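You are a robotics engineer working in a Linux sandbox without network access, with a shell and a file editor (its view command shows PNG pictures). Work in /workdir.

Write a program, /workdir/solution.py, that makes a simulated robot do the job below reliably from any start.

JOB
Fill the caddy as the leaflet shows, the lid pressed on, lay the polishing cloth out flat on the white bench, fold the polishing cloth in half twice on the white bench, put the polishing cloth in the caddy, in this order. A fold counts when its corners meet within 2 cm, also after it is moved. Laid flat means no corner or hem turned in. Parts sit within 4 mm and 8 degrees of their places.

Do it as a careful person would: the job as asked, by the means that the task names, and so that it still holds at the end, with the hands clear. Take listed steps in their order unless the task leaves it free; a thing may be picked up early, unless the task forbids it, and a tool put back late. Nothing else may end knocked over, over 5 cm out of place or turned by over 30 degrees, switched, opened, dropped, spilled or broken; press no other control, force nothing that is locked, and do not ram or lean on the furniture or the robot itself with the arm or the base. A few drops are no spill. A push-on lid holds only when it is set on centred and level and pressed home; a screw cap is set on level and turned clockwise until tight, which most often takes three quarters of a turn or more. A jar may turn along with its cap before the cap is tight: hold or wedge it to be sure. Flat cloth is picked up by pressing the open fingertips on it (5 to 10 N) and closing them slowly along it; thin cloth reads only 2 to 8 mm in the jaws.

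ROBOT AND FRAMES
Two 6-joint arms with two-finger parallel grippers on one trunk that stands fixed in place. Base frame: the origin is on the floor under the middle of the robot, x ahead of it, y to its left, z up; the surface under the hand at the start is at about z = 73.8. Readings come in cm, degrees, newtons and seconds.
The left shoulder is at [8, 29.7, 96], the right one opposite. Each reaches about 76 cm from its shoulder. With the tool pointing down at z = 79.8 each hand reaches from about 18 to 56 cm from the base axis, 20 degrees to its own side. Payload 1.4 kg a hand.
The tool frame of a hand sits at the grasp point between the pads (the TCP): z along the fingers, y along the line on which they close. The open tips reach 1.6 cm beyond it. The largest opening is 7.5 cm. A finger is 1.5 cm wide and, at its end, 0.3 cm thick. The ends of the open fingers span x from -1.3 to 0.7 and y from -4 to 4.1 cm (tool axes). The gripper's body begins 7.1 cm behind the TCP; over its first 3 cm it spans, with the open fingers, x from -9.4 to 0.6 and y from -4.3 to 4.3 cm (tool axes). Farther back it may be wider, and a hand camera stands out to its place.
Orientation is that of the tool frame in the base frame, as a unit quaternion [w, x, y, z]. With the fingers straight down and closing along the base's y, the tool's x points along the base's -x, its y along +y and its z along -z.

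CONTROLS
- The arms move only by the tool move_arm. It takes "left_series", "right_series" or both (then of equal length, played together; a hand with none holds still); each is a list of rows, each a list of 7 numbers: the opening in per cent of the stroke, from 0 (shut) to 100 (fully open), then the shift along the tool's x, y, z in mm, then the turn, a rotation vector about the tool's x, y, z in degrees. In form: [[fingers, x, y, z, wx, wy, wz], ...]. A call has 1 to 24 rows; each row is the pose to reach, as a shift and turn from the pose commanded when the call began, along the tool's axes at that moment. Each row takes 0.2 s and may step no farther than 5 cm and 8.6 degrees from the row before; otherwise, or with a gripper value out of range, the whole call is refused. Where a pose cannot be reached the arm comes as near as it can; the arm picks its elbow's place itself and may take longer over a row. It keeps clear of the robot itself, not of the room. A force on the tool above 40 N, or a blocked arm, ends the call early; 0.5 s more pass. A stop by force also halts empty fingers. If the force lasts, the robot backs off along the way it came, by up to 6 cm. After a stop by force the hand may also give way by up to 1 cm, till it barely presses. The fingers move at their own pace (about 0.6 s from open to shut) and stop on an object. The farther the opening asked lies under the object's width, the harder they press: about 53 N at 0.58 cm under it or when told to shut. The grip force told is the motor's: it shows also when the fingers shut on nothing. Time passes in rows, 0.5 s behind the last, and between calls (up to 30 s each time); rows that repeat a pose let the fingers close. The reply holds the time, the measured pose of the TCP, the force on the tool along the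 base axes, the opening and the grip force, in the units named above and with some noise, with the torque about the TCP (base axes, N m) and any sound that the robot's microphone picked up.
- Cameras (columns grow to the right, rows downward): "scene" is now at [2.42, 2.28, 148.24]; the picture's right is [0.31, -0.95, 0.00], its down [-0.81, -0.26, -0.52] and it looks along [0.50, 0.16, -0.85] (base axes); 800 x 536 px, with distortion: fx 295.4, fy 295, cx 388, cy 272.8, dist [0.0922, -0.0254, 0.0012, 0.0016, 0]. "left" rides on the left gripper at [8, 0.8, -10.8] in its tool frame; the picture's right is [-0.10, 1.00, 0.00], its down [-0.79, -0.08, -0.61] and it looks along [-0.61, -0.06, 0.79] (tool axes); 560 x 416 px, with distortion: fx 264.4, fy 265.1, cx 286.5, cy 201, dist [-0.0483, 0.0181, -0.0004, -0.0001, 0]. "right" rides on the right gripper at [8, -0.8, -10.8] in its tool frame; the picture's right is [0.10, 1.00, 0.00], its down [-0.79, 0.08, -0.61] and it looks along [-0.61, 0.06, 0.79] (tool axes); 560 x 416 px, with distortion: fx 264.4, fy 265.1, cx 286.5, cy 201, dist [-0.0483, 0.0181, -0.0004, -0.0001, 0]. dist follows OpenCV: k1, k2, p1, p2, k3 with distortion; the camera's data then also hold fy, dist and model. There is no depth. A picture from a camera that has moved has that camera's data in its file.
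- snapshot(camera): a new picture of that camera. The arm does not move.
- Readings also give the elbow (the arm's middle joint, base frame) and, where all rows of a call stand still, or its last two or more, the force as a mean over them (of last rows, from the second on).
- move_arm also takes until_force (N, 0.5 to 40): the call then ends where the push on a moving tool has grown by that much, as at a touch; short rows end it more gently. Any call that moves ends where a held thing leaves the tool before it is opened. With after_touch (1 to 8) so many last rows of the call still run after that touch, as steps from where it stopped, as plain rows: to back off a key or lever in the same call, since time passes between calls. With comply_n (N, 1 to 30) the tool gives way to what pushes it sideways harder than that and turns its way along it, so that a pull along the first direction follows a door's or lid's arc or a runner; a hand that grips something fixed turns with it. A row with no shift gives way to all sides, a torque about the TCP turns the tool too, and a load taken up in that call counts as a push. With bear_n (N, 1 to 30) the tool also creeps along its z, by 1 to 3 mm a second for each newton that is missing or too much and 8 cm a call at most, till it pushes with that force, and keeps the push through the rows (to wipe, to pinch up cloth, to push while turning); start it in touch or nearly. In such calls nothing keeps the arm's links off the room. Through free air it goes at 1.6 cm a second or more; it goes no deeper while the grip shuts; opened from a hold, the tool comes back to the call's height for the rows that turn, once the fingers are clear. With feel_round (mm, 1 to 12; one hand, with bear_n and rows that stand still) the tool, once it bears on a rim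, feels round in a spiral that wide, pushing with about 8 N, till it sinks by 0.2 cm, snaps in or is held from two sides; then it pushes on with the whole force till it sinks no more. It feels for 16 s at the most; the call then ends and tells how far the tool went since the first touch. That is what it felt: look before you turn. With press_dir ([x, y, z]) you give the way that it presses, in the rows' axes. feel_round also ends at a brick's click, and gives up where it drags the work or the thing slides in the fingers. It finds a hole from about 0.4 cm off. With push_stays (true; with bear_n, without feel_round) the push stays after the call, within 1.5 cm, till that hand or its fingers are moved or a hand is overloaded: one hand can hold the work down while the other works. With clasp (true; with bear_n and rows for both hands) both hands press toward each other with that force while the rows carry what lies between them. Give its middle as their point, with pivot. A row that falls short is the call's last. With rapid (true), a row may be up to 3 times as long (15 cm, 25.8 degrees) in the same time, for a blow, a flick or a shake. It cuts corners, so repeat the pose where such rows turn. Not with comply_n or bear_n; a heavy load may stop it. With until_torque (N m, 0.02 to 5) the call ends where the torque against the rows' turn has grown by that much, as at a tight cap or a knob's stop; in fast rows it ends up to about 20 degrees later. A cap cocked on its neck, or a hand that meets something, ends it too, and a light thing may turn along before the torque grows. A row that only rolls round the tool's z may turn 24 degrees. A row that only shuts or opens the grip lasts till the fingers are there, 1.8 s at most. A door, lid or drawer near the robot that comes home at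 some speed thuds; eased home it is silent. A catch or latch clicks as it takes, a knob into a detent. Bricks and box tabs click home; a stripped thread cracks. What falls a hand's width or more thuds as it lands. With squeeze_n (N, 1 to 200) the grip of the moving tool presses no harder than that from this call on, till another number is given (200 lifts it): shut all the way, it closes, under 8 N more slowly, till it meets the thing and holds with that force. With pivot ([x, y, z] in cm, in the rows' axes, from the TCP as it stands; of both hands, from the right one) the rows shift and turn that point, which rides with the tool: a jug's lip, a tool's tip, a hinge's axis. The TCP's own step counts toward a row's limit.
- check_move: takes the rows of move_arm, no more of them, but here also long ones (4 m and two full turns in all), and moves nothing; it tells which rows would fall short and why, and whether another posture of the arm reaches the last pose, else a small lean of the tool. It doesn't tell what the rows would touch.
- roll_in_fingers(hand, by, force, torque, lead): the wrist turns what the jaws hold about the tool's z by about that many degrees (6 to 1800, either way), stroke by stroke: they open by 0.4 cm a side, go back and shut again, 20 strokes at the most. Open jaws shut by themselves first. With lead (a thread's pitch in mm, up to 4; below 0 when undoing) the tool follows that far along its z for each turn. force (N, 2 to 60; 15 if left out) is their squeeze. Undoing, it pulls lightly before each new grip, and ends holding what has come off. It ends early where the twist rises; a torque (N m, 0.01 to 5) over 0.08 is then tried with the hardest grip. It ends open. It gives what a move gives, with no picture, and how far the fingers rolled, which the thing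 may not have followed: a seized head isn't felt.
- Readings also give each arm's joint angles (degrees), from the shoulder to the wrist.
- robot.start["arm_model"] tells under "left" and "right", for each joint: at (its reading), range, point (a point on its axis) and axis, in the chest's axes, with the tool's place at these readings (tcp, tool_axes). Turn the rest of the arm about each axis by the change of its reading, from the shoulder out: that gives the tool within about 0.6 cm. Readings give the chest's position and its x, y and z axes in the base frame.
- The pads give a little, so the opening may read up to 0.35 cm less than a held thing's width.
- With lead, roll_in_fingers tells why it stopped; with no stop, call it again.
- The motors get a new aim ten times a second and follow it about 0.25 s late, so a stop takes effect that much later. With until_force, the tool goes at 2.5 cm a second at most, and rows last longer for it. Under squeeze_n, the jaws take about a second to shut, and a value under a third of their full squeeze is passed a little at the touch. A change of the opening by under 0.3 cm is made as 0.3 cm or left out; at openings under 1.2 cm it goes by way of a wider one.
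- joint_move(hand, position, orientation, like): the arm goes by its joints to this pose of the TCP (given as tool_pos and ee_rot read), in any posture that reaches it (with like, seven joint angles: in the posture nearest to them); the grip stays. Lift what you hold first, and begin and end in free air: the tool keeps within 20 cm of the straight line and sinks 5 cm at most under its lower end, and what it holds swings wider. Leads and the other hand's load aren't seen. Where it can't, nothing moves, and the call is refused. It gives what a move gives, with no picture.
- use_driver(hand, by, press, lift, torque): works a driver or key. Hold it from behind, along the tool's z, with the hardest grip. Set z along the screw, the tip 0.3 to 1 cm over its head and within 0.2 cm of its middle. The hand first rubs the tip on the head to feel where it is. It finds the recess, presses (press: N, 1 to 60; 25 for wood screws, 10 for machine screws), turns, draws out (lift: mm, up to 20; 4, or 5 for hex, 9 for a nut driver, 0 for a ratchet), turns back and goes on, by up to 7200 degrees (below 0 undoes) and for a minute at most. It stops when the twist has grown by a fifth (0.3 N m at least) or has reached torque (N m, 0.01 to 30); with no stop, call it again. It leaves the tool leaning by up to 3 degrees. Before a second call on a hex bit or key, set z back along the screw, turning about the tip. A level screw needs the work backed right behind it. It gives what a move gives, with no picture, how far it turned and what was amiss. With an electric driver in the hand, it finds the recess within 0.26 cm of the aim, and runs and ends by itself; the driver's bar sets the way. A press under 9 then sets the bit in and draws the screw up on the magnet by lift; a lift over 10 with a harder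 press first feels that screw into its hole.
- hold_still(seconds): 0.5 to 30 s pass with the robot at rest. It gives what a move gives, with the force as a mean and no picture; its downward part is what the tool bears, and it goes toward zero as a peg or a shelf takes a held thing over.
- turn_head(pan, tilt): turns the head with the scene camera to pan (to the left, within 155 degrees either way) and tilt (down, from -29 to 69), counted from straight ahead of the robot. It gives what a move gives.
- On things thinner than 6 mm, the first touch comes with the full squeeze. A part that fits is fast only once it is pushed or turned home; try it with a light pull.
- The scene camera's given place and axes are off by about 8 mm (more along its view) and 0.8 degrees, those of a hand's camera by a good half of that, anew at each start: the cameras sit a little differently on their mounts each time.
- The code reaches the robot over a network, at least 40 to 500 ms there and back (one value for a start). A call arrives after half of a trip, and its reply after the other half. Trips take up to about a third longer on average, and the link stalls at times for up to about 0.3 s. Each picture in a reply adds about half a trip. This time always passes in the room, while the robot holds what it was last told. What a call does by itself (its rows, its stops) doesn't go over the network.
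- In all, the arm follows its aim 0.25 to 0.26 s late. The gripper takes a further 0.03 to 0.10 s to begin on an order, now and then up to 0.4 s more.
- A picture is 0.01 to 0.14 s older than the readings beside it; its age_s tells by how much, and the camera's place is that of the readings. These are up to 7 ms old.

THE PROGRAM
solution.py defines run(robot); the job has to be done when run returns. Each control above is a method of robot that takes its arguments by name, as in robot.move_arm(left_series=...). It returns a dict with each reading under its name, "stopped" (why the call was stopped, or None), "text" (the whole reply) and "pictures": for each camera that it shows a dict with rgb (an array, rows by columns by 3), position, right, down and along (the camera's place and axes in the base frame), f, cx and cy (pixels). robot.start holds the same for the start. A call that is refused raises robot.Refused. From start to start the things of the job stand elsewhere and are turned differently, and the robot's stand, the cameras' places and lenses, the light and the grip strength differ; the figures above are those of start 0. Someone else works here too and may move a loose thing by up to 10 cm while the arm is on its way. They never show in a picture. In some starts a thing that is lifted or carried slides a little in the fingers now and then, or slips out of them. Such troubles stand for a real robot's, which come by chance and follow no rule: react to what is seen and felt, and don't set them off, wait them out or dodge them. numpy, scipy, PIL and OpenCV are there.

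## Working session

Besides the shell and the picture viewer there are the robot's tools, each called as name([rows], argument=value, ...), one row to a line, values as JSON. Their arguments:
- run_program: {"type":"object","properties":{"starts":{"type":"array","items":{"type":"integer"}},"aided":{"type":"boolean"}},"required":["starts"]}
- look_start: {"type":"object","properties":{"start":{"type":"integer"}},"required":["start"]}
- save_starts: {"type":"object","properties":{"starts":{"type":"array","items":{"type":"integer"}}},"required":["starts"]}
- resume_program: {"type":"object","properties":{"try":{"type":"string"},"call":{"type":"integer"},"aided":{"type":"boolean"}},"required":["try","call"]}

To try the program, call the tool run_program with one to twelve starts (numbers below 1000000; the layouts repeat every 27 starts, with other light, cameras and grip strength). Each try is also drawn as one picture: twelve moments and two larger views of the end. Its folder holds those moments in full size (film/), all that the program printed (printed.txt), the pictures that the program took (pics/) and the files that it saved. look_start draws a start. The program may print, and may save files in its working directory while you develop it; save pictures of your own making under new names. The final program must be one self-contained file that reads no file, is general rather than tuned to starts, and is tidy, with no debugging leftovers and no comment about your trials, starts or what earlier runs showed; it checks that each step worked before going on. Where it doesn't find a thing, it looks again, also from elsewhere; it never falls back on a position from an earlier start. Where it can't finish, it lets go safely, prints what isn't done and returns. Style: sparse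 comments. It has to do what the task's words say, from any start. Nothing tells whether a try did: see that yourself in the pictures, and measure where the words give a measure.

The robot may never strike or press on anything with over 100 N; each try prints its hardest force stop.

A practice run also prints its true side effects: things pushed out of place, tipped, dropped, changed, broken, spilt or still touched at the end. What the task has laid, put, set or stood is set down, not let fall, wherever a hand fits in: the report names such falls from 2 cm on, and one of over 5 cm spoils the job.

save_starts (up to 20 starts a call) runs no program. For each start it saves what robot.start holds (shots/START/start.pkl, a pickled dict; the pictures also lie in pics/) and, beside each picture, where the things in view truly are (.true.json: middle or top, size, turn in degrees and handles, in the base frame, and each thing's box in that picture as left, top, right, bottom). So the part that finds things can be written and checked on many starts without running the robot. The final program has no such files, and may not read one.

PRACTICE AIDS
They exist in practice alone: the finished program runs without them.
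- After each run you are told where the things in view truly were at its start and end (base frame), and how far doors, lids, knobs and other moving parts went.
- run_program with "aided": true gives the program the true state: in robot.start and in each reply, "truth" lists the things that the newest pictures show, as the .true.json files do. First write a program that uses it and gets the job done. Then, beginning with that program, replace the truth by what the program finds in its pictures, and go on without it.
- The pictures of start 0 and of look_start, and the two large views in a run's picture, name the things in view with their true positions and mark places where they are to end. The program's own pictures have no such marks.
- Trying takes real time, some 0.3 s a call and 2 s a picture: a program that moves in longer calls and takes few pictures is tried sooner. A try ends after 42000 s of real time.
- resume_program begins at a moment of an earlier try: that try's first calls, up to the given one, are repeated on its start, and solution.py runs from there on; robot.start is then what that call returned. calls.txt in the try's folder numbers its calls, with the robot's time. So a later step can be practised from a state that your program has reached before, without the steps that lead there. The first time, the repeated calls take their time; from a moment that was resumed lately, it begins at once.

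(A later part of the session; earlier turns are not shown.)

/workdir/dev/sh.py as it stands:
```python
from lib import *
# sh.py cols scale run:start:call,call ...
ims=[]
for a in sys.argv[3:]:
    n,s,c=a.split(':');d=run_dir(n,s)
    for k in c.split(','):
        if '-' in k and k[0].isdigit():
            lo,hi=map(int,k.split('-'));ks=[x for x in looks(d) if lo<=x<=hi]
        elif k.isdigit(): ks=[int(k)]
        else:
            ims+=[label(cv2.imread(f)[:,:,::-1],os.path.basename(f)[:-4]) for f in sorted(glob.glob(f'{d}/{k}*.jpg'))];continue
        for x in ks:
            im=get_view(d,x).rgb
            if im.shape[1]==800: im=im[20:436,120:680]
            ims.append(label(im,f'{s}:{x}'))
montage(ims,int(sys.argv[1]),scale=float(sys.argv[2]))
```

run_program(starts=[108,109,111,112,113,114,115,116,118,119,120,121], aided=true)

```text
start 108: the program ran to its end; ended at 154 s after 118 calls; force stops 0; side effects: none; picture: runs/097_start108/film.png
truly, at the start (base frame, cm): caddy middle [46.2, -12.1, 75.2], turned -82.0 degrees; beeswax tin middle [56.1, 29.7, 75.9], turned 144.0 degrees; round wax brush middle [44.3, 9.9, 79.2], turned -113.0 degrees; small oil flask middle [62.3, 19.0, 77.8], turned -163.0 degrees; cork block middle [32.2, 19.9, 76.1], turned 8.0 degrees; tin lid middle [47.4, 19.7, 74.2], turned -8.0 degrees; polishing cloth middle [40.2, 47.3, 75.8], its own corners [[43.9, 43.3, 73.8], [48.3, 48.9, 75.5], [37.1, 49.9, 78.6], [27.5, 44.0, 73.8]], 22% lying open; white bench top [57.0, 19.7, 73.7], turned -81.0 degrees; caddy top [42.2, -12.6, 74.3], turned -82.0 degrees; brush stand middle [52.2, 5.8, 74.9], turned -81.0 degrees
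truly, at the end (base frame, cm): caddy middle [46.1, -12.0, 75.2], turned -82.0 degrees; beeswax tin middle [55.6, -3.2, 76.5], turned 108.0 degrees; round wax brush middle [44.3, 9.9, 79.2], turned -113.0 degrees; small oil flask middle [62.3, 19.0, 77.8], turned -163.0 degrees; cork block middle [32.2, 19.9, 76.1], turned 8.0 degrees; tin lid middle [56.5, -3.7, 78.8], turned -27.0 degrees; polishing cloth middle [40.2, 47.3, 75.8], its own corners [[43.9, 43.3, 73.8], [48.3, 48.9, 75.5], [37.1, 49.9, 78.6], [27.5, 44.0, 73.8]], 22% lying open; white bench top [57.0, 19.7, 73.7], turned -81.0 degrees; caddy top [42.1, -12.6, 74.3], turned -82.0 degrees
Stopped, as no hand can bring the lid to its place. Not packed: lid, brush, flask, cork, cloth.
tin@71 115:the lid wasn't where it had been seen MEET [ 7.3 12.2] all 21.4 xy 21.4 real 224s

start 109: the program ran to its end; ended at 926 s after 516 calls; force stops 0; side effects: none; picture: runs/097_start109/film.png
truly, at the start (base frame, cm): caddy middle [57.6, -25.3, 74.7], turned 84.0 degrees; beeswax tin middle [39.9, 17.4, 75.4], turned 6.0 degrees; round wax brush middle [66.3, 0.0, 78.7], turned 35.0 degrees; small oil flask middle [38.0, -6.7, 77.4], turned 163.0 degrees; cork block middle [42.2, 6.4, 75.6], turned 29.0 degrees; tin lid middle [54.7, 7.5, 73.8], turned -123.0 degrees; polishing cloth middle [43.7, 34.3, 75.6], its own corners [[47.2, 31.8, 73.3], [53.9, 35.9, 74.9], [45.5, 39.7, 75.1], [31.7, 33.5, 73.3]], 21% lying open; white bench top [63.7, 6.3, 73.2], turned -85.0 degrees; caddy top [61.6, -25.8, 73.8], turned 84.0 degrees; brush stand middle [63.5, -3.5, 74.4], turned -76.0 degrees
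truly, at the end (base frame, cm): caddy middle [57.6, -25.3, 74.7], turned 84.0 degrees; beeswax tin middle [46.3, -31.4, 76.0], turned -51.0 degrees; round wax brush middle [46.6, -26.2, 79.3], turned 10.0 degrees; small oil flask middle [47.1, -21.8, 78.0], turned 167.0 degrees; cork block middle [47.7, -16.4, 76.2], turned 84.0 degrees; tin lid middle [46.3, -31.4, 77.9], turned -158.0 degrees; polishing cloth middle [62.5, -26.8, 74.6], its own corners [[58.7, -19.5, 74.7], [57.3, -17.5, 74.1], [57.6, -16.9, 73.9], [61.5, -18.9, 73.9]], 27% lying open; white bench top [63.7, 6.3, 73.2], turned -85.0 degrees; caddy top [61.6, -25.8, 73.8], turned 84.0 degrees
tin@42 lid@75 brush@98 flask@116 cork@161 a19 a60 a70 259:the cloth wasn't where it had been seen a70 268:the cloth wasn't where it had been seen a70 a81 360:the cloth wasn't gripped a85 a96 a96 F49 G26 MEET [3.  0.7] all 4.4 xy 4.4 real 2322s

start 111: the program ran to its end; ended at 750 s after 454 calls; force stops 0; side effects: none; picture: runs/097_start111/film.png
truly, at the start (base frame, cm): caddy middle [38.9, -30.1, 74.7], turned -96.0 degrees; beeswax tin middle [38.7, -8.6, 75.4], turned 177.0 degrees; round wax brush middle [37.3, -0.1, 78.7], turned -103.0 degrees; small oil flask middle [54.3, -4.5, 77.3], turned -39.0 degrees; cork block middle [45.6, -13.1, 75.6], turned -171.0 degrees; tin lid middle [63.9, 1.7, 73.7], turned 84.0 degrees; polishing cloth middle [48.8, 32.1, 75.3], its own corners [[54.7, 28.9, 73.2], [58.0, 35.3, 74.2], [48.8, 36.9, 77.5], [39.2, 24.1, 73.3]], 19% lying open; white bench top [60.6, -2.1, 73.2], turned -96.0 degrees; caddy top [34.9, -29.7, 73.7], turned -96.0 degrees; brush stand middle [52.3, -14.2, 74.4], turned -96.0 degrees
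truly, at the end (base frame, cm): caddy middle [38.9, -30.1, 74.7], turned -96.0 degrees; beeswax tin middle [50.3, -23.9, 76.0], turned 172.0 degrees; round wax brush middle [49.8, -29.1, 79.3], turned -150.0 degrees; small oil flask middle [49.3, -33.6, 77.9], turned -14.0 degrees; cork block middle [48.8, -38.9, 76.2], turned 83.0 degrees; tin lid middle [50.3, -23.9, 77.8], turned 77.0 degrees; polishing cloth middle [35.1, -31.4, 74.4], its own corners [[29.1, -22.9, 74.4], [26.7, -26.3, 73.8], [30.8, -22.4, 74.2], [29.1, -24.4, 74.4]], 27% lying open; white bench top [60.6, -2.1, 73.2], turned -96.0 degrees; caddy top [34.9, -29.7, 73.7], turned -96.0 degrees
tin@47 lid@71 brush@95 flask@119 cork@151 a20 169:the cloth wasn't where it had been seen a18 a35 a57 262:the cloth wasn't where it had been seen a58 a97 a97 F50 395:a layer of the cloth stayed behind F50 G27 MEET [4.2 2.6] all 5.7 xy 5.7 real 2121s

start 112: the program ran to its end; ended at 994 s after 580 calls; force stops 0; side effects: none; picture: runs/097_start112/film.png
truly, at the start (base frame, cm): caddy middle [43.0, -33.7, 76.3], turned -100.0 degrees; beeswax tin middle [32.7, -2.9, 77.0], turned -146.0 degrees; round wax brush middle [33.4, 7.2, 80.3], turned 91.0 degrees; small oil flask middle [59.5, 1.8, 79.0], turned -46.0 degrees; cork block middle [51.6, -3.2, 77.2], turned 156.0 degrees; tin lid middle [61.3, -7.7, 75.4], turned 1.0 degrees; polishing cloth middle [48.0, 27.1, 76.9], its own corners [[50.8, 25.7, 74.9], [57.2, 31.7, 76.5], [47.4, 32.2, 78.0], [33.8, 25.1, 74.9]], 27% lying open; white bench top [59.0, -2.8, 74.8], turned -95.0 degrees; caddy top [39.1, -32.9, 75.4], turned -100.0 degrees; brush stand middle [51.0, -15.2, 76.0], turned -95.0 degrees
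truly, at the end (base frame, cm): caddy middle [43.0, -33.7, 76.3], turned -100.0 degrees; beeswax tin middle [55.0, -28.5, 77.6], turned 163.0 degrees; round wax brush middle [53.9, -33.6, 80.9], turned 30.0 degrees; small oil flask middle [53.2, -38.2, 79.6], turned -28.0 degrees; cork block middle [52.1, -43.4, 77.8], turned -102.0 degrees; tin lid middle [55.0, -28.5, 79.5], turned -21.0 degrees; polishing cloth middle [45.2, 4.8, 75.2], its own corners [[30.5, -9.1, 74.9], [59.4, -8.1, 76.2], [59.0, 17.5, 74.9], [31.1, 16.8, 75.7]], 87% lying open; white bench top [59.0, -2.8, 74.8], turned -95.0 degrees; caddy top [39.1, -32.9, 75.4], turned -100.0 degrees
KeyError: 'enough'
 has no free way a88 540:the right arm has no free way a88 544:the right arm has no free way a88 548:the right arm has no free way a88 553:the right arm has no free way a88 557:the right arm has no free way a88 562:the right arm has no free way a88 566:the right arm has no free way a88 570:the right arm has no free way a88 574:the right arm has no free way a88 578:the right arm has no free way a88 real 2418s

start 113: the program ran to its end; ended at 1014 s after 547 calls; force stops 0; side effects: none; picture: runs/097_start113/film.png
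truly, at the start (base frame, cm): caddy middle [46.9, -29.2, 75.0], turned 82.0 degrees; beeswax tin middle [41.6, -2.5, 75.7], turned -151.0 degrees; round wax brush middle [53.5, 0.9, 79.0], turned -29.0 degrees; small oil flask middle [60.1, -3.4, 77.6], turned 40.0 degrees; cork block middle [55.1, 19.1, 75.9], turned 135.0 degrees; tin lid middle [64.0, 10.4, 74.0], turned -155.0 degrees; polishing cloth middle [53.1, 28.9, 75.3], its own corners [[57.2, 27.4, 73.6], [61.7, 32.4, 75.4], [50.5, 29.3, 77.8], [43.4, 25.2, 73.6]], 24% lying open; white bench top [62.7, 1.5, 73.5], turned -97.0 degrees; caddy top [50.8, -29.8, 74.1], turned 82.0 degrees; brush stand middle [54.3, -10.5, 74.7], turned -97.0 degrees
truly, at the end (base frame, cm): caddy middle [46.9, -29.2, 75.0], turned 81.0 degrees; beeswax tin middle [35.1, -34.9, 76.3], turned 152.0 degrees; round wax brush middle [35.9, -29.6, 79.6], turned -67.0 degrees; small oil flask middle [36.6, -25.1, 78.2], turned 2.0 degrees; cork block middle [37.5, -19.8, 76.5], turned 82.0 degrees; tin lid middle [35.1, -34.9, 78.2], turned 135.0 degrees; polishing cloth middle [50.9, -31.2, 74.7], its own corners [[47.3, -23.2, 74.2], [45.5, -25.1, 77.2], [46.1, -22.6, 76.0], [46.4, -25.3, 74.2]], 25% lying open; white bench top [62.7, 1.5, 73.5], turned -97.0 degrees; caddy top [50.8, -29.8, 74.1], turned 81.0 degrees
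19:the tin wasn't where it had been seen tin@53 lid@102 brush@122 flask@145 cork@183 a26 286:the cloth wasn't gripped a29 a42 a78 a95 a94 a95 F50 G25 MEET [2.3 2.8] all 4.0 xy 2.7 real 2631s

start 114: the program ran to its end; ended at 1303 s after 731 calls; force stops 0; side effects: wk cloth is still touched; picture: runs/097_start114/film.png
truly, at the start (base frame, cm): caddy middle [42.1, -34.1, 74.9], turned -96.0 degrees; beeswax tin middle [48.1, -5.6, 75.6], turned -134.0 degrees; round wax brush middle [56.7, -18.3, 78.9], turned -132.0 degrees; small oil flask middle [51.2, 5.2, 77.6], turned -85.0 degrees; cork block middle [43.8, 12.0, 75.8], turned 31.0 degrees; tin lid middle [32.5, -0.6, 74.0], turned 1.0 degrees; polishing cloth middle [42.6, 23.7, 75.5], its own corners [[46.3, 20.9, 73.5], [51.5, 28.2, 73.6], [40.1, 24.1, 78.9], [31.4, 19.8, 73.5]], 26% lying open; white bench top [59.1, -6.8, 73.4], turned -102.0 degrees; caddy top [38.1, -33.7, 74.0], turned -96.0 degrees; brush stand middle [49.6, -18.1, 74.6], turned -102.0 degrees
truly, at the end (base frame, cm): caddy middle [42.1, -34.1, 74.9], turned -96.0 degrees; beeswax tin middle [53.6, -28.0, 76.2], turned 171.0 degrees; round wax brush middle [53.0, -33.2, 79.5], turned -154.0 degrees; small oil flask middle [52.6, -37.8, 78.2], turned -50.0 degrees; cork block middle [52.0, -43.1, 76.4], turned -96.0 degrees; tin lid middle [53.6, -28.0, 78.1], turned -45.0 degrees; polishing cloth middle [34.4, -1.6, 74.1], its own corners [[28.5, 11.8, 73.8], [34.1, 14.1, 74.7], [24.2, -12.2, 75.3], [29.2, -11.8, 74.3]], 46% lying open; white bench top [59.1, -6.8, 73.4], turned -102.0 degrees; caddy top [38.1, -33.7, 74.0], turned -96.0 degrees; brush stand middle [49.6, -18.1, 74.6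], turned -102.0 degrees
KeyError: 'time'
tin@42 lid@70 178:the brush didn't go into its pocket brush@208 flask@233 cork@258 a26 a72 a76 a99 a98 F52 485:a layer of the cloth stayed behind F52 508:a layer of the cloth stayed behind F52 531:a layer of the cloth stayed behind F52 584:the cloth wasn't gripped F51 636:the cloth wasn't gripped F51 691:the cloth wasn't gripped F52 714:a layer of the cloth stayed behind F51 real 3002s

start 115: the program ran to its end; ended at 966 s after 563 calls; force stops 0; side effects: none; picture: runs/097_start115/film.png
truly, at the start (base frame, cm): caddy middle [52.6, -18.3, 75.5], turned -96.0 degrees; beeswax tin middle [61.0, 22.5, 76.2], turned 18.0 degrees; round wax brush middle [63.4, 15.0, 79.5], turned 146.0 degrees; small oil flask middle [53.5, 8.0, 78.2], turned -13.0 degrees; cork block middle [45.1, 14.5, 76.4], turned -10.0 degrees; tin lid middle [53.1, 30.2, 74.6], turned -84.0 degrees; polishing cloth middle [38.9, 42.1, 76.4], its own corners [[42.2, 38.3, 74.1], [48.1, 46.9, 74.9], [40.6, 46.5, 78.4], [27.1, 41.1, 74.2]], 20% lying open; white bench top [60.2, 15.0, 74.0], turned -82.0 degrees; caddy top [48.6, -17.9, 74.6], turned -96.0 degrees; brush stand middle [55.3, 1.1, 75.2], turned -82.0 degrees
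truly, at the end (base frame, cm): caddy middle [52.6, -18.3, 75.5], turned -96.0 degrees; beeswax tin middle [64.1, -12.2, 76.8], turned -31.0 degrees; round wax brush middle [64.0, -17.3, 80.2], turned 89.0 degrees; small oil flask middle [63.0, -21.9, 78.8], turned -8.0 degrees; cork block middle [62.4, -27.2, 77.0], turned -96.0 degrees; tin lid middle [64.1, -12.2, 78.7], turned -149.0 degrees; polishing cloth middle [48.6, -18.6, 75.2], its own corners [[55.9, -12.0, 75.5], [55.9, -12.3, 75.6], [55.7, -11.7, 75.9], [55.9, -13.5, 76.4]], 26% lying open; white bench top [60.2, 15.0, 74.0], turned -82.0 degrees; caddy top [48.6, -17.9, 74.6], turned -96.0 degrees
tin@59 lid@112 brush@174 flask@193 cork@214 a21 a36 a34 a41 a72 a96 a96 F49 G25 G26 MEET [1.7 0.7] all 1.9 xy 1.8 real 2575s

start 116: the program ran to its end; ended at 1473 s after 692 calls; force stops 0; side effects: none; picture: runs/097_start116/film.png
truly, at the start (base frame, cm): caddy middle [43.3, -35.8, 76.4], turned 95.0 degrees; beeswax tin middle [40.4, -9.2, 77.1], turned -154.0 degrees; round wax brush middle [62.6, -11.0, 80.4], turned -18.0 degrees; small oil flask middle [43.5, -20.6, 79.1], turned 171.0 degrees; cork block middle [62.1, 7.3, 77.3], turned 7.0 degrees; tin lid middle [54.2, 1.4, 75.5], turned 74.0 degrees; polishing cloth middle [45.7, 29.8, 77.0], its own corners [[49.3, 26.7, 75.0], [53.8, 34.4, 78.0], [46.0, 34.9, 76.1], [32.7, 26.7, 75.0]], 24% lying open; white bench top [60.1, -1.3, 74.9], turned -88.0 degrees; caddy top [47.2, -35.4, 75.5], turned 95.0 degrees; brush stand middle [53.6, -14.5, 76.1], turned -88.0 degrees
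truly, at the end (base frame, cm): caddy middle [43.3, -35.8, 76.4], turned 95.0 degrees; beeswax tin middle [33.3, -44.0, 77.7], turned 151.0 degrees; round wax brush middle [32.7, -38.8, 81.0], turned -85.0 degrees; small oil flask middle [32.4, -34.3, 79.7], turned -143.0 degrees; cork block middle [31.9, -29.1, 77.9], turned -85.0 degrees; tin lid middle [33.3, -44.0, 79.6], turned 9.0 degrees; polishing cloth middle [44.9, 5.6, 75.3], its own corners [[29.8, -8.0, 75.8], [58.2, -8.5, 75.0], [58.8, 20.3, 75.7], [35.3, 18.9, 75.0]], 90% lying open; white bench top [60.1, -1.3, 74.9], turned -88.0 degrees; caddy top [47.2, -35.4, 75.5], turned 95.0 degrees
KeyError: 'enough'
 a95 a88 a86 482:the cloth wasn't gripped a87 496:the left hand didn't get to the cloth a87 508:the left hand didn't get to the cloth a87 602:the cloth wasn't gripped a89 625:the left hand didn't get to the cloth a89 644:the left hand didn't get to the cloth a89 659:the left hand didn't get to the cloth a89 676:the left hand didn't get to the cloth a89 688:the left hand didn't get to the cloth a89 real 2833s

start 118: the program ran to its end; ended at 1613 s after 662 calls; force stops 0; side effects: wk cloth is still touched; picture: runs/097_start118/film.png
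truly, at the start (base frame, cm): caddy middle [35.4, -41.9, 75.9], turned -95.0 degrees; beeswax tin middle [28.3, -11.1, 76.6], turned 23.0 degrees; round wax brush middle [54.3, -28.4, 79.9], turned 10.0 degrees; small oil flask middle [38.2, -20.0, 78.6], turned -179.0 degrees; cork block middle [50.9, 3.9, 76.8], turned -42.0 degrees; tin lid middle [56.5, -14.5, 75.0], turned 1.0 degrees; polishing cloth middle [53.4, 14.1, 76.6], its own corners [[56.1, 9.4, 74.5], [63.0, 7.8, 76.2], [54.3, 16.6, 80.8], [40.9, 18.4, 74.5]], 23% lying open; white bench top [57.3, -14.6, 74.4], turned -105.0 degrees; caddy top [31.4, -41.6, 75.0], turned -95.0 degrees; sawdust sack middle [12.9, -82.0, 83.6]; brush stand middle [47.3, -25.4, 75.6], turned -105.0 degrees
truly, at the end (base frame, cm): caddy middle [35.4, -41.9, 75.9], turned -95.0 degrees; beeswax tin middle [46.8, -35.6, 77.2], turned -23.0 degrees; round wax brush middle [46.4, -40.9, 80.5], turned -5.0 degrees; small oil flask middle [46.1, -45.4, 79.2], turned 96.0 degrees; tin lid middle [46.8, -35.6, 79.1], turned -12.0 degrees; polishing cloth middle [42.2, -1.3, 74.7], its own corners [[24.6, -11.2, 74.5], [33.4, 16.4, 74.6], [60.3, 8.8, 74.8], [52.0, -16.3, 75.5]], 96% lying open; white bench top [57.3, -14.6, 74.4], turned -105.0 degrees; brush stand middle [47.3, -25.4, 75.6], turned -105.0 degrees
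KeyError: 'time'
 didn't get to the cloth a91 a94 455:the right arm has no free way a94 464:the right arm has no free way a94 479:the right hand didn't get to the cloth a94 499:the right hand didn't get to the cloth a94 519:the right hand didn't get to the cloth a94 539:the right hand didn't get to the cloth a94 559:the right hand didn't get to the cloth a94 579:the right hand didn't get to the cloth a94 a100 a100 real 3006s

start 119: the program ran to its end; ended at 600 s after 363 calls; force stops 0; side effects: none; picture: runs/097_start119/film.png
truly, at the start (base frame, cm): caddy middle [40.9, -38.5, 75.4], turned -95.0 degrees; beeswax tin middle [56.3, -0.8, 76.1], turned -13.0 degrees; round wax brush middle [55.5, -12.2, 79.4], turned -153.0 degrees; small oil flask middle [45.5, -15.3, 78.0], turned 97.0 degrees; cork block middle [29.2, -5.1, 76.3], turned -17.0 degrees; tin lid middle [38.6, -8.2, 74.4], turned 20.0 degrees; polishing cloth middle [49.4, 21.3, 76.2], its own corners [[52.6, 16.6, 74.0], [58.5, 20.8, 76.1], [50.3, 25.4, 80.5], [38.0, 20.9, 74.0]], 20% lying open; white bench top [59.8, -10.3, 73.9], turned -102.0 degrees; caddy top [36.9, -38.2, 74.5], turned -95.0 degrees; brush stand middle [50.3, -21.6, 75.1], turned -102.0 degrees
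truly, at the end (base frame, cm): caddy middle [40.9, -38.5, 75.4], turned -95.0 degrees; beeswax tin middle [52.3, -32.3, 76.7], turned -49.0 degrees; round wax brush middle [51.8, -37.5, 80.0], turned 172.0 degrees; small oil flask middle [51.5, -41.9, 78.6], turned 21.0 degrees; cork block middle [50.9, -47.3, 76.9], turned -95.0 degrees; tin lid middle [52.3, -32.3, 78.6], turned -15.0 degrees; polishing cloth middle [37.0, -38.9, 75.0], its own corners [[31.0, -30.4, 74.6], [31.5, -30.8, 74.7], [31.2, -31.1, 74.9], [30.4, -33.5, 76.1]], 27% lying open; white bench top [59.8, -10.3, 73.9], turned -102.0 degrees; caddy top [36.9, -38.2, 74.5], turned -95.0 degrees
tin@42 lid@61 brush@87 flask@111 cork@149 a22 a73 a97 a98 F50 G27 MEET [0.6 2.8] all 3.5 xy 3.2 real 1603s

start 120: the program ran to its end; ended at 231 s after 145 calls; force stops 0; side effects: none; picture: runs/097_start120/film.png
truly, at the start (base frame, cm): caddy middle [54.9, -23.7, 74.6], turned -92.0 degrees; beeswax tin middle [47.8, -2.1, 75.3], turned 151.0 degrees; round wax brush middle [65.9, 7.0, 78.6], turned -70.0 degrees; small oil flask middle [36.9, 10.6, 77.3], turned -22.0 degrees; cork block middle [43.4, 9.9, 75.5], turned -169.0 degrees; tin lid middle [62.6, 24.2, 73.7], turned 97.0 degrees; polishing cloth middle [47.9, 31.0, 75.0], its own corners [[51.7, 28.7, 73.2], [55.8, 34.8, 75.0], [45.5, 33.2, 78.4], [35.4, 24.7, 73.2]], 26% lying open; white bench top [65.2, 10.0, 73.2], turned -83.0 degrees; caddy top [50.9, -23.6, 73.7], turned -92.0 degrees; black bag middle [29.5, -74.7, 79.5]; sawdust sack middle [49.4, -69.2, 82.3]; brush stand middle [60.0, -3.8, 74.3], turned -83.0 degrees
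truly, at the end (base frame, cm): caddy middle [54.9, -23.7, 74.6], turned -92.0 degrees; beeswax tin middle [66.1, -16.9, 75.9], turned 130.0 degrees; round wax brush middle [62.8, -10.4, 74.4], turned 92.0 degrees; small oil flask middle [36.9, 10.6, 77.3], turned -22.0 degrees; cork block middle [43.4, 9.9, 75.5], turned -169.0 degrees; tin lid middle [66.1, -16.9, 77.8], turned 36.0 degrees; polishing cloth middle [47.9, 31.0, 75.0], its own corners [[51.7, 28.7, 73.2], [55.8, 34.8, 75.0], [45.5, 33.2, 78.4], [35.4, 24.7, 73.2]], 26% lying open; white bench top [65.2, 10.0, 73.2], turned -83.0 degrees; caddy top [50.9, -23.6, 73.7], turned -92.0 degrees
Stopped, as no hand can bring the brush to its place. Not packed: brush, flask, cork, cloth.
21:the tin wasn't where it had been seen tin@51 lid@95 133:the place for the brush wasn't reached MEET [ 7.6 14.2] all 22.8 xy 22.8 real 295s

start 121: the program ran to its end; ended at 925 s after 468 calls; force stops 0; side effects: none; picture: runs/097_start121/film.png
truly, at the start (base frame, cm): caddy middle [46.6, -20.2, 75.8], turned -76.0 degrees; beeswax tin middle [49.7, 26.5, 76.5], turned -121.0 degrees; round wax brush middle [31.2, -4.3, 79.8], turned 30.0 degrees; small oil flask middle [47.0, 7.0, 78.4], turned -4.0 degrees; cork block middle [35.0, 3.6, 76.7], turned 107.0 degrees; tin lid middle [38.8, 22.8, 74.8], turned -49.0 degrees; polishing cloth middle [34.1, 40.9, 76.2], its own corners [[38.1, 38.1, 74.4], [41.9, 45.0, 76.4], [31.1, 41.5, 79.6], [23.0, 36.2, 74.4]], 21% lying open; white bench top [56.2, 13.3, 74.3], turned -80.0 degrees; caddy top [42.7, -21.1, 74.9], turned -76.0 degrees; brush stand middle [51.7, -0.7, 75.5], turned -80.0 degrees
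truly, at the end (base frame, cm): caddy middle [46.6, -20.2, 75.8], turned -76.0 degrees; beeswax tin middle [55.4, -10.5, 77.1], turned -156.0 degrees; round wax brush middle [56.6, -15.8, 80.4], turned -9.0 degrees; small oil flask middle [57.6, -20.1, 79.0], turned 31.0 degrees; cork block middle [58.9, -25.2, 77.3], turned 104.0 degrees; tin lid middle [55.4, -10.5, 79.0], turned -85.0 degrees; polishing cloth middle [22.2, 49.5, 76.3], its own corners [[16.2, 51.3, 74.4], [16.8, 40.5, 74.5], [28.5, 49.2, 75.0], [23.8, 52.7, 75.1]], 18% lying open; white bench top [56.2, 13.3, 74.3], turned -80.0 degrees; caddy top [42.7, -21.1, 74.9], turned -76.0 degrees
Stopped, as the cloth wasn't found. Not packed: cloth.
tin@38 lid@67 brush@101 flask@179 cork@202 a23 a28 a35 a11 330:the left hand didn't get to the cloth a14 356:the left hand didn't get to the cloth a10 387:the left hand didn't get to the cloth a10 412:the left hand didn't get to the cloth MEET [10.8  5.9] all 14.6 xy 14.6 real 1662s
```

```bash
cd /workdir/runs && for s in 109 111 113 115 119; do echo == $s; awk '/CLOTH 0/{buf=""} {buf=buf"\n"$0} END{print buf}' 097_start$s/log.txt | grep 'CLOTH\|DOWN\|lay \|TOW\|SLIP\|pinch' | cut -d' ' -f1,3- | sed 's/  */ /g' | cut -c1-170; done
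```

```text
== 109
411 CLOTH 0 area 0.96 flaw 1.08 [-1.4 -0.3 -0.5 -0.6] 0.70 0.70 open 0.97 [0.1 1.9 1.1 1.3] 
411 lay 8.13 l [ 5 26]>[17 25] roll -74>-81 tilt 0 bank 0 lean 0 r [ 6 48]>[17 48] roll 48>54 tilt 12 bank 0 lean 0
429 pinch l 1.4/1 0.27 [-81. 0. 4.] r 1.4/0 0.27 [85. 12. -4.] 
433 DOWN l z 7.9 0.27 2[-1.8 -0.7 10.7] 
434 DOWN r z 8.1 0.27 1[-0.9 -0.5 11.5] 
437 lay -5.17 l [-3 26]>[10 26] roll -70>-78 tilt 12 bank 40 lean 0 r [-3 47]>[10 47] roll 35>48 tilt 12 bank -50 lean 0
449 DOWN l z 1.9 0.27 2[-3.1 -0.9 3.8] 3[-4. -1.1 0.3] MEET [4.6 3.6] all 28.8 xy 28.8
450 DOWN r z 2.0 0.27 0[-4.1 -1. 0.1] 1[-1.6 -2.4 3.7] MEET [4.6 3.6] all 28.8 xy 28.8
453 DOWN l z 8.8 3.98 2[-3.2 -1.1 1.2] 3[-4. 0.6 0.1] MEET [2.9 2.1] all 28.8 xy 28.8
454 DOWN r z 8.7 3.98 0[-4.1 0.5 0.1] 1[-2.8 -2. 0.6] MEET [2.9 2.1] all 28.8 xy 28.8
457 CLOTH 1 area 0.49 flaw 0.42 [ 0.4 0.5 -1.4 -0.7] 0.70 0.90 open 0.49 [0.1 0.6 1.2 0.1] MEET [2.9 2.1] all 28.8 xy 28.8
457 lay 0.00 l [12 50]>[15 24] roll 39>7 tilt 0 bank -50 lean 0
472 pinch l 1.7/2 0.26 [-8. 0. 6.] -0.7
474 DOWN l z 7.6 0.26 0[-2.4 -1.8 9. ] 1[-5.9 -0.5 8.8] 2[-6.6 18.2 0.8] 3[-4.9 19. 0.1] MEET [3.7 2. ] all 22.8 xy 20.9
482 DOWN l z 2.1 0.26 0[-1.7 1.3 4. ] 1[-5.3 2.4 2.3] 2[-6. 2.3 0.1] 3[-4.2 2.5 0.1] MEET [4.1 1.8] all 5.9 xy 4.4
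485 DOWN l z 9.3 3.96 0[-3. 0.5 1.6] 1[-6. 0.1 0.2] 2[-5.9 0.5 0.1] 3[-4.1 0.7 0.1] MEET [1.9 0.5] all 3.3 xy 3.0
487 CLOTH 2 area 0.26 flaw 0.29 [ 1. 0.3 0.1 -0.5] 0.90 0.70 open 0.26 [1.6 0.2 0.1 0.1] MEET [1.9 0.5] all 3.3 xy 3.0
487 lay 1.48 r [14 34]>[29 85] roll -52>-5 tilt 0 bank 40 lean 22
501 TOW 1.05 [50.4 32.7 -0.1] MEET [1.8 0.5] all 3.2 xy 2.9
504 TOW 1.03 [24.9 10.8 -0.1] MEET [1.5 0.5] all 2.8 xy 2.5
506 TOW 1.05 [19.4 5.3 0.2] MEET [2.4 0.5] all 3.1 xy 2.4
508 TOW 1.05 [7.3 3.5 0.4] MEET [2.8 0.7] all 4.4 xy 4.4
511 TOW 3.94 [7.2 3.6 0.3] MEET [3. 0.7] all 4.4 xy 4.4
== 111
320 CLOTH 0 area 0.97 flaw 0.76 [-0.7 -1. -0.2 -0.6] 0.40 0.30 open 0.98 [0.4 0. 0. 0.1] 
320 lay 8.17 l [ 6 28]>[17 27] roll -80>-82 tilt 12 bank 0 lean 0 r [ 5 50]>[17 49] roll 31>46 tilt 12 bank 0 lean 0
338 pinch l 1.6/8 0.23 [-100. 12. 4.] r 1.5/8 0.19 [82. 12. -4.] 
342 DOWN l z 8.0 0.23 3[-2.7 -0.1 8.4] 
343 DOWN r z 7.8 0.19 2[-2.5 -1.3 8.1] 
346 lay -4.83 l [-3 27]>[10 27] roll -75>-81 tilt 35 bank 40 lean 0 r [-3 49]>[10 49] roll 22>39 tilt -12 bank -50 lean 0
358 DOWN l z 1.8 0.19 0[-3.1 -0.8 1.1] 3[-2.5 0.5 0.9] MEET [1.5 3.7] all 29.7 xy 29.6
359 DOWN r z 3.2 0.19 1[-3.1 -2.1 0.1] 2[-3.6 0.2 3. ] MEET [1.5 3.7] all 29.7 xy 29.6
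362 DOWN l z 2.3 3.99 0[-3. -0.4 1. ] 3[-2.3 -0.2 0.9] MEET [0.7 2. ] all 29.8 xy 29.8
363 DOWN r z 3.0 3.99 1[-2.9 -2.1 0.1] 2[-3.8 -0.3 0.1] MEET [0.7 2. ] all 29.8 xy 29.8
371 CLOTH 1 area 0.50 flaw 0.19 [ 0.2 -0.1 -0.5 -0.3] 0.70 0.10 open 0.51 [1. 0.1 0. 0.9] MEET [0.7 2.2] all 29.9 xy 29.9
371 lay 0.00 l [12 52]>[11 26] roll 44>9 tilt 0 bank -50 lean 0
387 pinch l 1.8/6 0.19 [-4. 0. 6.] -1.1
391 DOWN l z 7.6 0.19 0[-7.7 20.6 1. ] 1[-8.1 -7.7 0.1] 2[-4.3 -3.4 9.1] 3[-7.5 19.9 0.9] MEET [ 0.7 10.7] all 28.3 xy 28.2
395 SLIP a layer of the cloth stayed behind
397 CLOTH 1 area 0.50 flaw 0.31 [ 0.6 -0.1 -0.5 0.2] 1.20 0.30 open 0.50 [0.9 0.1 0. 0.9] MEET [0.8 3.2] all 30.3 xy 30.3
397 lay 0.00 l [11 53]>[11 26] roll 46>10 tilt 0 bank -50 lean 0
413 pinch l 1.8/4 0.30 [-9. 0. 6.] -1.0
417 DOWN l z 7.7 0.30 0[-4.8 19.7 1. ] 1[-6.1 -3.7 7.4] 2[-2.7 -2.8 10.3] 3[-4.7 18.8 0.9] MEET [0.9 4.5] all 24.4 xy 23.5
425 DOWN l z 2.3 0.30 0[-6.4 1.6 0.9] 1[-7.7 -0.5 0.4] 2[-4.4 1. 4.8] 3[-6.2 0.8 0.8] MEET [2.5 4.4] all 5.7 xy 3.6
428 DOWN l z 9.2 3.99 0[-6.1 0.1 0.8] 1[-8. -2.3 0.5] 2[-4.8 1.9 0.3] 3[-6.1 -0.7 0.7] MEET [3.1 2.9] all 5.3 xy 5.3
430 CLOTH 2 area 0.27 flaw 0.80 [ 0.5 -0.2 1.3 1.8] 3.00 0.20 open 0.28 [0.8 0.5 0.3 0.7] MEET [3.1 2.9] all 5.3 xy 5.3
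430 lay 0.39 r [12 35]>[13 83] roll -52>5 tilt 0 bank 45 lean 0
443 TOW 1.25 [-51.8 -8.1 -0.2] MEET [3.5 2.8] all 5.5 xy 5.4
445 TOW 1.25 [-27.2 -6.5 -0.3] MEET [3.6 2.7] all 5.6 xy 5.6
447 TOW 1.25 [-18.2 -6.4 -0.2] MEET [3.7 2.8] all 5.7 xy 5.7
449 TOW 1.25 [-4.9 -6.6 0.3] MEET [4.3 2.6] all 5.7 xy 5.7
452 TOW 4.03 [-4.9 -6.6 0.4] MEET [4.2 2.6] all 5.7 xy 5.7
== 113
444 CLOTH 0 area 0.95 flaw 0.95 [-0.7 -0.2 -1.2 -1.2] 0.60 0.50 open 0.95 [0.4 0.1 0.1 0.7] 
444 lay 8.17 l [ 6 28]>[17 29] roll -93>-87 tilt 12 bank 0 lean 0 r [ 5 50]>[17 51] roll 26>44 tilt 12 bank 0 lean 0
463 pinch l 1.2/1 0.25 [-102. 12. 4.] r 1.4/0 0.21 [78. 12. -4.] 
465 DOWN l z 8.0 0.25 3[-1.4 -1.7 9.3] 
466 DOWN r z 8.0 0.21 2[-2.3 -0.8 9.1] 
469 lay -5.60 l [-3 29]>[10 29] roll -84>-86 tilt 35 bank 50 lean 0 r [-3 50]>[10 50] roll 22>37 tilt 0 bank -50 lean 0
481 DOWN l z 2.1 0.25 0[-3.8 -2.1 0.5] 3[-1.8 -1.3 1.2] MEET [2.2 2. ] all 29.1 xy 29.0
482 DOWN r z 2.0 0.21 1[-3.8 -1. 0.7] 2[-2.8 -0.8 2.4] MEET [2.2 2. ] all 29.1 xy 29.0
485 DOWN l z 9.0 3.97 0[-4. -0.3 0.2] 3[-1.7 0.2 0.5] MEET [2.3 0.8] all 29.2 xy 29.2
486 DOWN r z 8.9 3.99 1[-3.9 0.1 0.1] 2[-3.1 0.1 0.3] MEET [2.3 0.8] all 29.2 xy 29.2
489 CLOTH 1 area 0.50 flaw 0.16 [-0. 0.5 -0.5 -0.3] 0.40 0.30 open 0.51 [0.2 0.1 0.3 0.5] MEET [2.3 0.8] all 29.2 xy 29.2
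489 lay 0.01 l [12 52]>[13 25] roll 34>-0 tilt 0 bank -50 lean 0
505 pinch l 1.7/0 0.29 [-9. 0. 7.] -0.0
509 DOWN l z 7.7 0.29 0[-5.9 19.9 0.2] 1[-2.6 -3.3 7.4] 2[-4.4 -1.1 9.9] 3[-5.4 17.7 0.5] MEET [2.2 3.8] all 24.5 xy 23.4
517 DOWN l z 2.3 0.29 0[-6. 1.8 0.1] 1[-2.2 -1.1 5. ] 2[-4.1 2.2 1.7] 3[-5.5 -0.4 0.3] MEET [2.3 5.1] all 6.9 xy 4.8
520 DOWN l z 9.3 3.99 0[-6.1 0.1 0.1] 1[-2.7 -2.1 4.6] 2[-4.5 0.6 2. ] 3[-5.5 -2.2 0.4] MEET [2.3 4.1] all 6.0 xy 4.0
522 CLOTH 2 area 0.25 flaw 0.14 [-0. 0.2 -0.4 -0.2] 0.50 0.40 open 0.26 [0.1 4.6 2. 0.4] MEET [2.3 4.1] all 6.0 xy 4.0
522 lay 0.88 r [14 36]>[27 86] roll -62>-1 tilt 0 bank 45 lean 0
535 TOW 1.11 [52.9 20.6 1.3] MEET [2.2 3.7] all 5.8 xy 4.1
538 TOW 1.11 [23.2 9.2 1.3] MEET [2.2 4. ] all 6.0 xy 4.2
540 TOW 1.11 [18.2 7.6 0.9] MEET [2.2 3.1] all 4.1 xy 3.4
542 TOW 1.11 [5.0 5.4 1.3] MEET [2.3 2.8] all 4.0 xy 2.7
545 TOW 4.01 [5.0 5.3 1.3] MEET [2.3 2.8] all 4.0 xy 2.7
== 115
436 CLOTH 0 area 0.96 flaw 0.74 [-1. -0.4 -0.8 -0.5] 0.70 0.30 open 0.97 [0.7 0.4 0.1 0.4] 
436 lay 8.74 l [14 20]>[26 25] roll 52>69 tilt 0 bank 0 lean 0 r [ 4 40]>[18 46] roll 6>28 tilt 12 bank 0 lean 11
455 pinch l 1.4/1 0.26 [72. 0. -4.] r 1.3/2 0.19 [70. 12. -4.] 
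457 DOWN l z 7.8 0.26 2[-1.5 -1.3 8. ] 
458 DOWN r z 7.7 0.19 1[-1.9 0.4 9. ] 
461 lay -5.33 l [ 7 18]>[19 22] roll 52>65 tilt 0 bank -50 lean 0 r [-1 39]>[11 43] roll 8>21 tilt 0 bank -40 lean 8
473 DOWN l z 2.0 0.26 2[-0.8 1.5 1.2] 3[-2.4 0.6 1. ] MEET [1.8 1.9] all 28.7 xy 28.7
474 DOWN r z 1.7 0.19 0[-3.1 -1.5 1. ] 1[-1.7 -1.1 2.1] MEET [1.8 1.9] all 28.7 xy 28.7
477 DOWN l z 9.2 4.03 2[-1.9 3.1 0.8] 3[-2.7 2.6 1.2] MEET [1.1 1. ] all 28.9 xy 28.9
478 DOWN r z 8.1 4.00 0[-2.5 -1.1 0.6] 1[-1.5 -1.1 1. ] MEET [1.1 1. ] all 28.9 xy 28.9
481 CLOTH 1 area 0.49 flaw 0.21 [-0.2 0.1 -0.7 -0.7] 0.60 0.30 open 0.49 [0.6 1. 0.8 1.2] MEET [1.1 1. ] all 28.9 xy 28.9
481 lay 0.14 l [25 20]>[11 43] roll -35>2 tilt 0 bank 50 lean 0
497 pinch l 1.5/0 0.83 [-19. 0. -7.] 0.2
514 pinch l 1.7/0 0.58 [-23. 0. -6.] 0.5
516 DOWN l z 7.6 0.58 0[ -7.5 -19.6 0.6] 1[ -7.5 -18.5 1. ] 2[-6.5 1.6 8. ] 3[-4.8 3.2 8.4] MEET [1.1 2.4] all 24.2 xy 22.9
524 DOWN l z 2.3 0.54 0[-6.3 -1.6 0.7] 1[-6.4 -0.7 1. ] 2[-5.9 -1.9 2.4] 3[-4.9 1.5 4.4] MEET [1. 4.1] all 5.0 xy 3.6
527 DOWN l z 9.5 3.94 0[-6.1 0.5 0.7] 1[-6.2 1.3 1. ] 2[-5.8 -0.4 0.6] 3[-5.4 0.6 2.7] MEET [2.1 1.8] all 2.4 xy 1.7
529 CLOTH 2 area 0.25 flaw 0.18 [-0.6 -0.2 0.2 0.5] 0.60 0.40 open 0.26 [0.7 1. 0.6 2.7] MEET [2.1 1.8] all 2.4 xy 1.7
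529 lay inf
529 lay 0.65 l [15 38]>[15 38] roll 75>-75 tilt 0 bank 0 lean 0
538 CLOTH 2 area 0.26 flaw 0.35 [ 0.6 0.1 0.2 -0. ] 1.30 0.40 open 0.26 [0.7 1. 0.7 2.6] MEET [2. 1.6] all 2.2 xy 1.6
538 lay 0.38 r [17 41]>[17 84] roll -44>-15 tilt 0 bank 45 lean 0
552 TOW 0.45 [-47.7 -7.0 0.5] MEET [1.6 1.5] all 1.9 xy 1.6
554 TOW 0.45 [-29.9 1.9 0.4] MEET [1.4 1.6] all 2.0 xy 1.6
556 TOW 0.45 [-20.6 2.9 1.9] MEET [1.1 1.7] all 2.2 xy 1.5
558 TOW 0.45 [-6.2 6.7 1.3] MEET [1.9 0.7] all 2.0 xy 1.9
561 TOW 4.03 [-6.2 6.7 1.2] MEET [1.7 0.7] all 1.9 xy 1.8
== 119
256 CLOTH 0 area 0.98 flaw 0.82 [-1.1 -0.1 -0.2 -0.6] 0.80 0.20 open 0.98 [0.1 0.1 0.1 1.2] 
256 lay 8.11 l [ 4 29]>[17 27] roll -69>-81 tilt 0 bank 0 lean 0 r [ 5 51]>[17 50] roll 38>46 tilt 12 bank 0 lean 0
274 pinch l 1.3/1 0.21 [-101. 0. 4.] r 1.4/6 0.21 [84. 12. -4.] 
278 DOWN l z 8.0 0.21 1[-3.8 -0.3 8.8] 
279 DOWN r z 7.9 0.21 2[-2.6 -0.5 8.2] 
282 lay -5.06 l [-3 27]>[10 27] roll -74>-80 tilt 35 bank 50 lean 0 r [-3 50]>[10 50] roll 19>38 tilt -12 bank -50 lean 0
294 DOWN l z 2.0 0.21 0[-3.2 -2.4 0.1] 1[-2.3 -0.1 0.3] MEET [2.5 2. ] all 29.6 xy 29.6
295 DOWN r z 2.0 0.21 2[-3.6 -0.6 2. ] 3[-3.3 -1. 0.1] MEET [2.5 2. ] all 29.6 xy 29.6
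298 DOWN l z 8.9 4.00 0[-3. -0.4 0.1] 1[-3.5 1.2 0.2] MEET [1.7 1.5] all 29.8 xy 29.8
299 DOWN r z 8.7 4.00 2[-1.7 -0.1 1. ] 3[-2.5 0.8 0.1] MEET [1.7 1.5] all 29.8 xy 29.8
303 CLOTH 1 area 0.50 flaw 0.14 [-0. 0.2 -0.2 -0.1] 0.50 0.20 open 0.50 [0.1 0.2 1. 0.1] MEET [1.7 1.5] all 29.8 xy 29.8
303 lay 0.00 l [10 51]>[10 24] roll 38>5 tilt 0 bank -50 lean 0
319 pinch l 1.6/1 0.30 [-15. 0. 7.] -0.1
323 DOWN l z 7.7 0.30 0[-7.9 19.6 0.1] 1[-6.4 20. 0.2] 2[-6.9 1.5 9.1] 3[-6. -1. 9.] MEET [1.6 2.6] all 22.8 xy 21.0
331 DOWN l z 2.4 0.30 0[-7.9 1.3 0.1] 1[-6.8 1.8 0.3] 2[-7.3 2.4 1. ] 3[-6.6 0.9 1.6] MEET [1.2 1.7] all 2.0 xy 1.6
334 DOWN l z 9.2 4.00 0[-7.8 -0.4 0.1] 1[-6.8 0.1 0.2] 2[-7.3 0.8 0.4] 3[-7.5 -1.1 1.6] MEET [1.7 0.9] all 2.2 xy 1.9
336 CLOTH 2 area 0.27 flaw 0.30 [ 1. 0.2 -0.2 0.9] 0.90 0.10 open 0.26 [0.1 0.2 0.4 1.6] MEET [1.7 0.9] all 2.2 xy 1.9
336 lay 0.32 r [11 34]>[19 86] roll -59>20 tilt 0 bank 45 lean 0
351 TOW 0.39 [-56.9 -8.6 0.0] MEET [2.6 0.7] all 2.8 xy 2.5
354 TOW 0.39 [-27.6 -8.1 0.0] MEET [2.6 0.5] all 2.8 xy 2.5
356 TOW 0.39 [-18.9 -6.9 0.0] MEET [2.7 0.6] all 3.0 xy 2.6
358 TOW 0.39 [-5.9 -6.6 0.6] MEET [0.6 2.8] all 3.5 xy 3.2
361 TOW 3.98 [-5.9 -6.6 0.6] MEET [0.6 2.8] all 3.5 xy 3.2
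```

```bash
cd /workdir/dev && python sh.py 4 0.8 97:113:p465,p466,p481,p482,p485,p486,p509,p517,p520 97:119:p298,p299,p334
```

```text
(no output)
```

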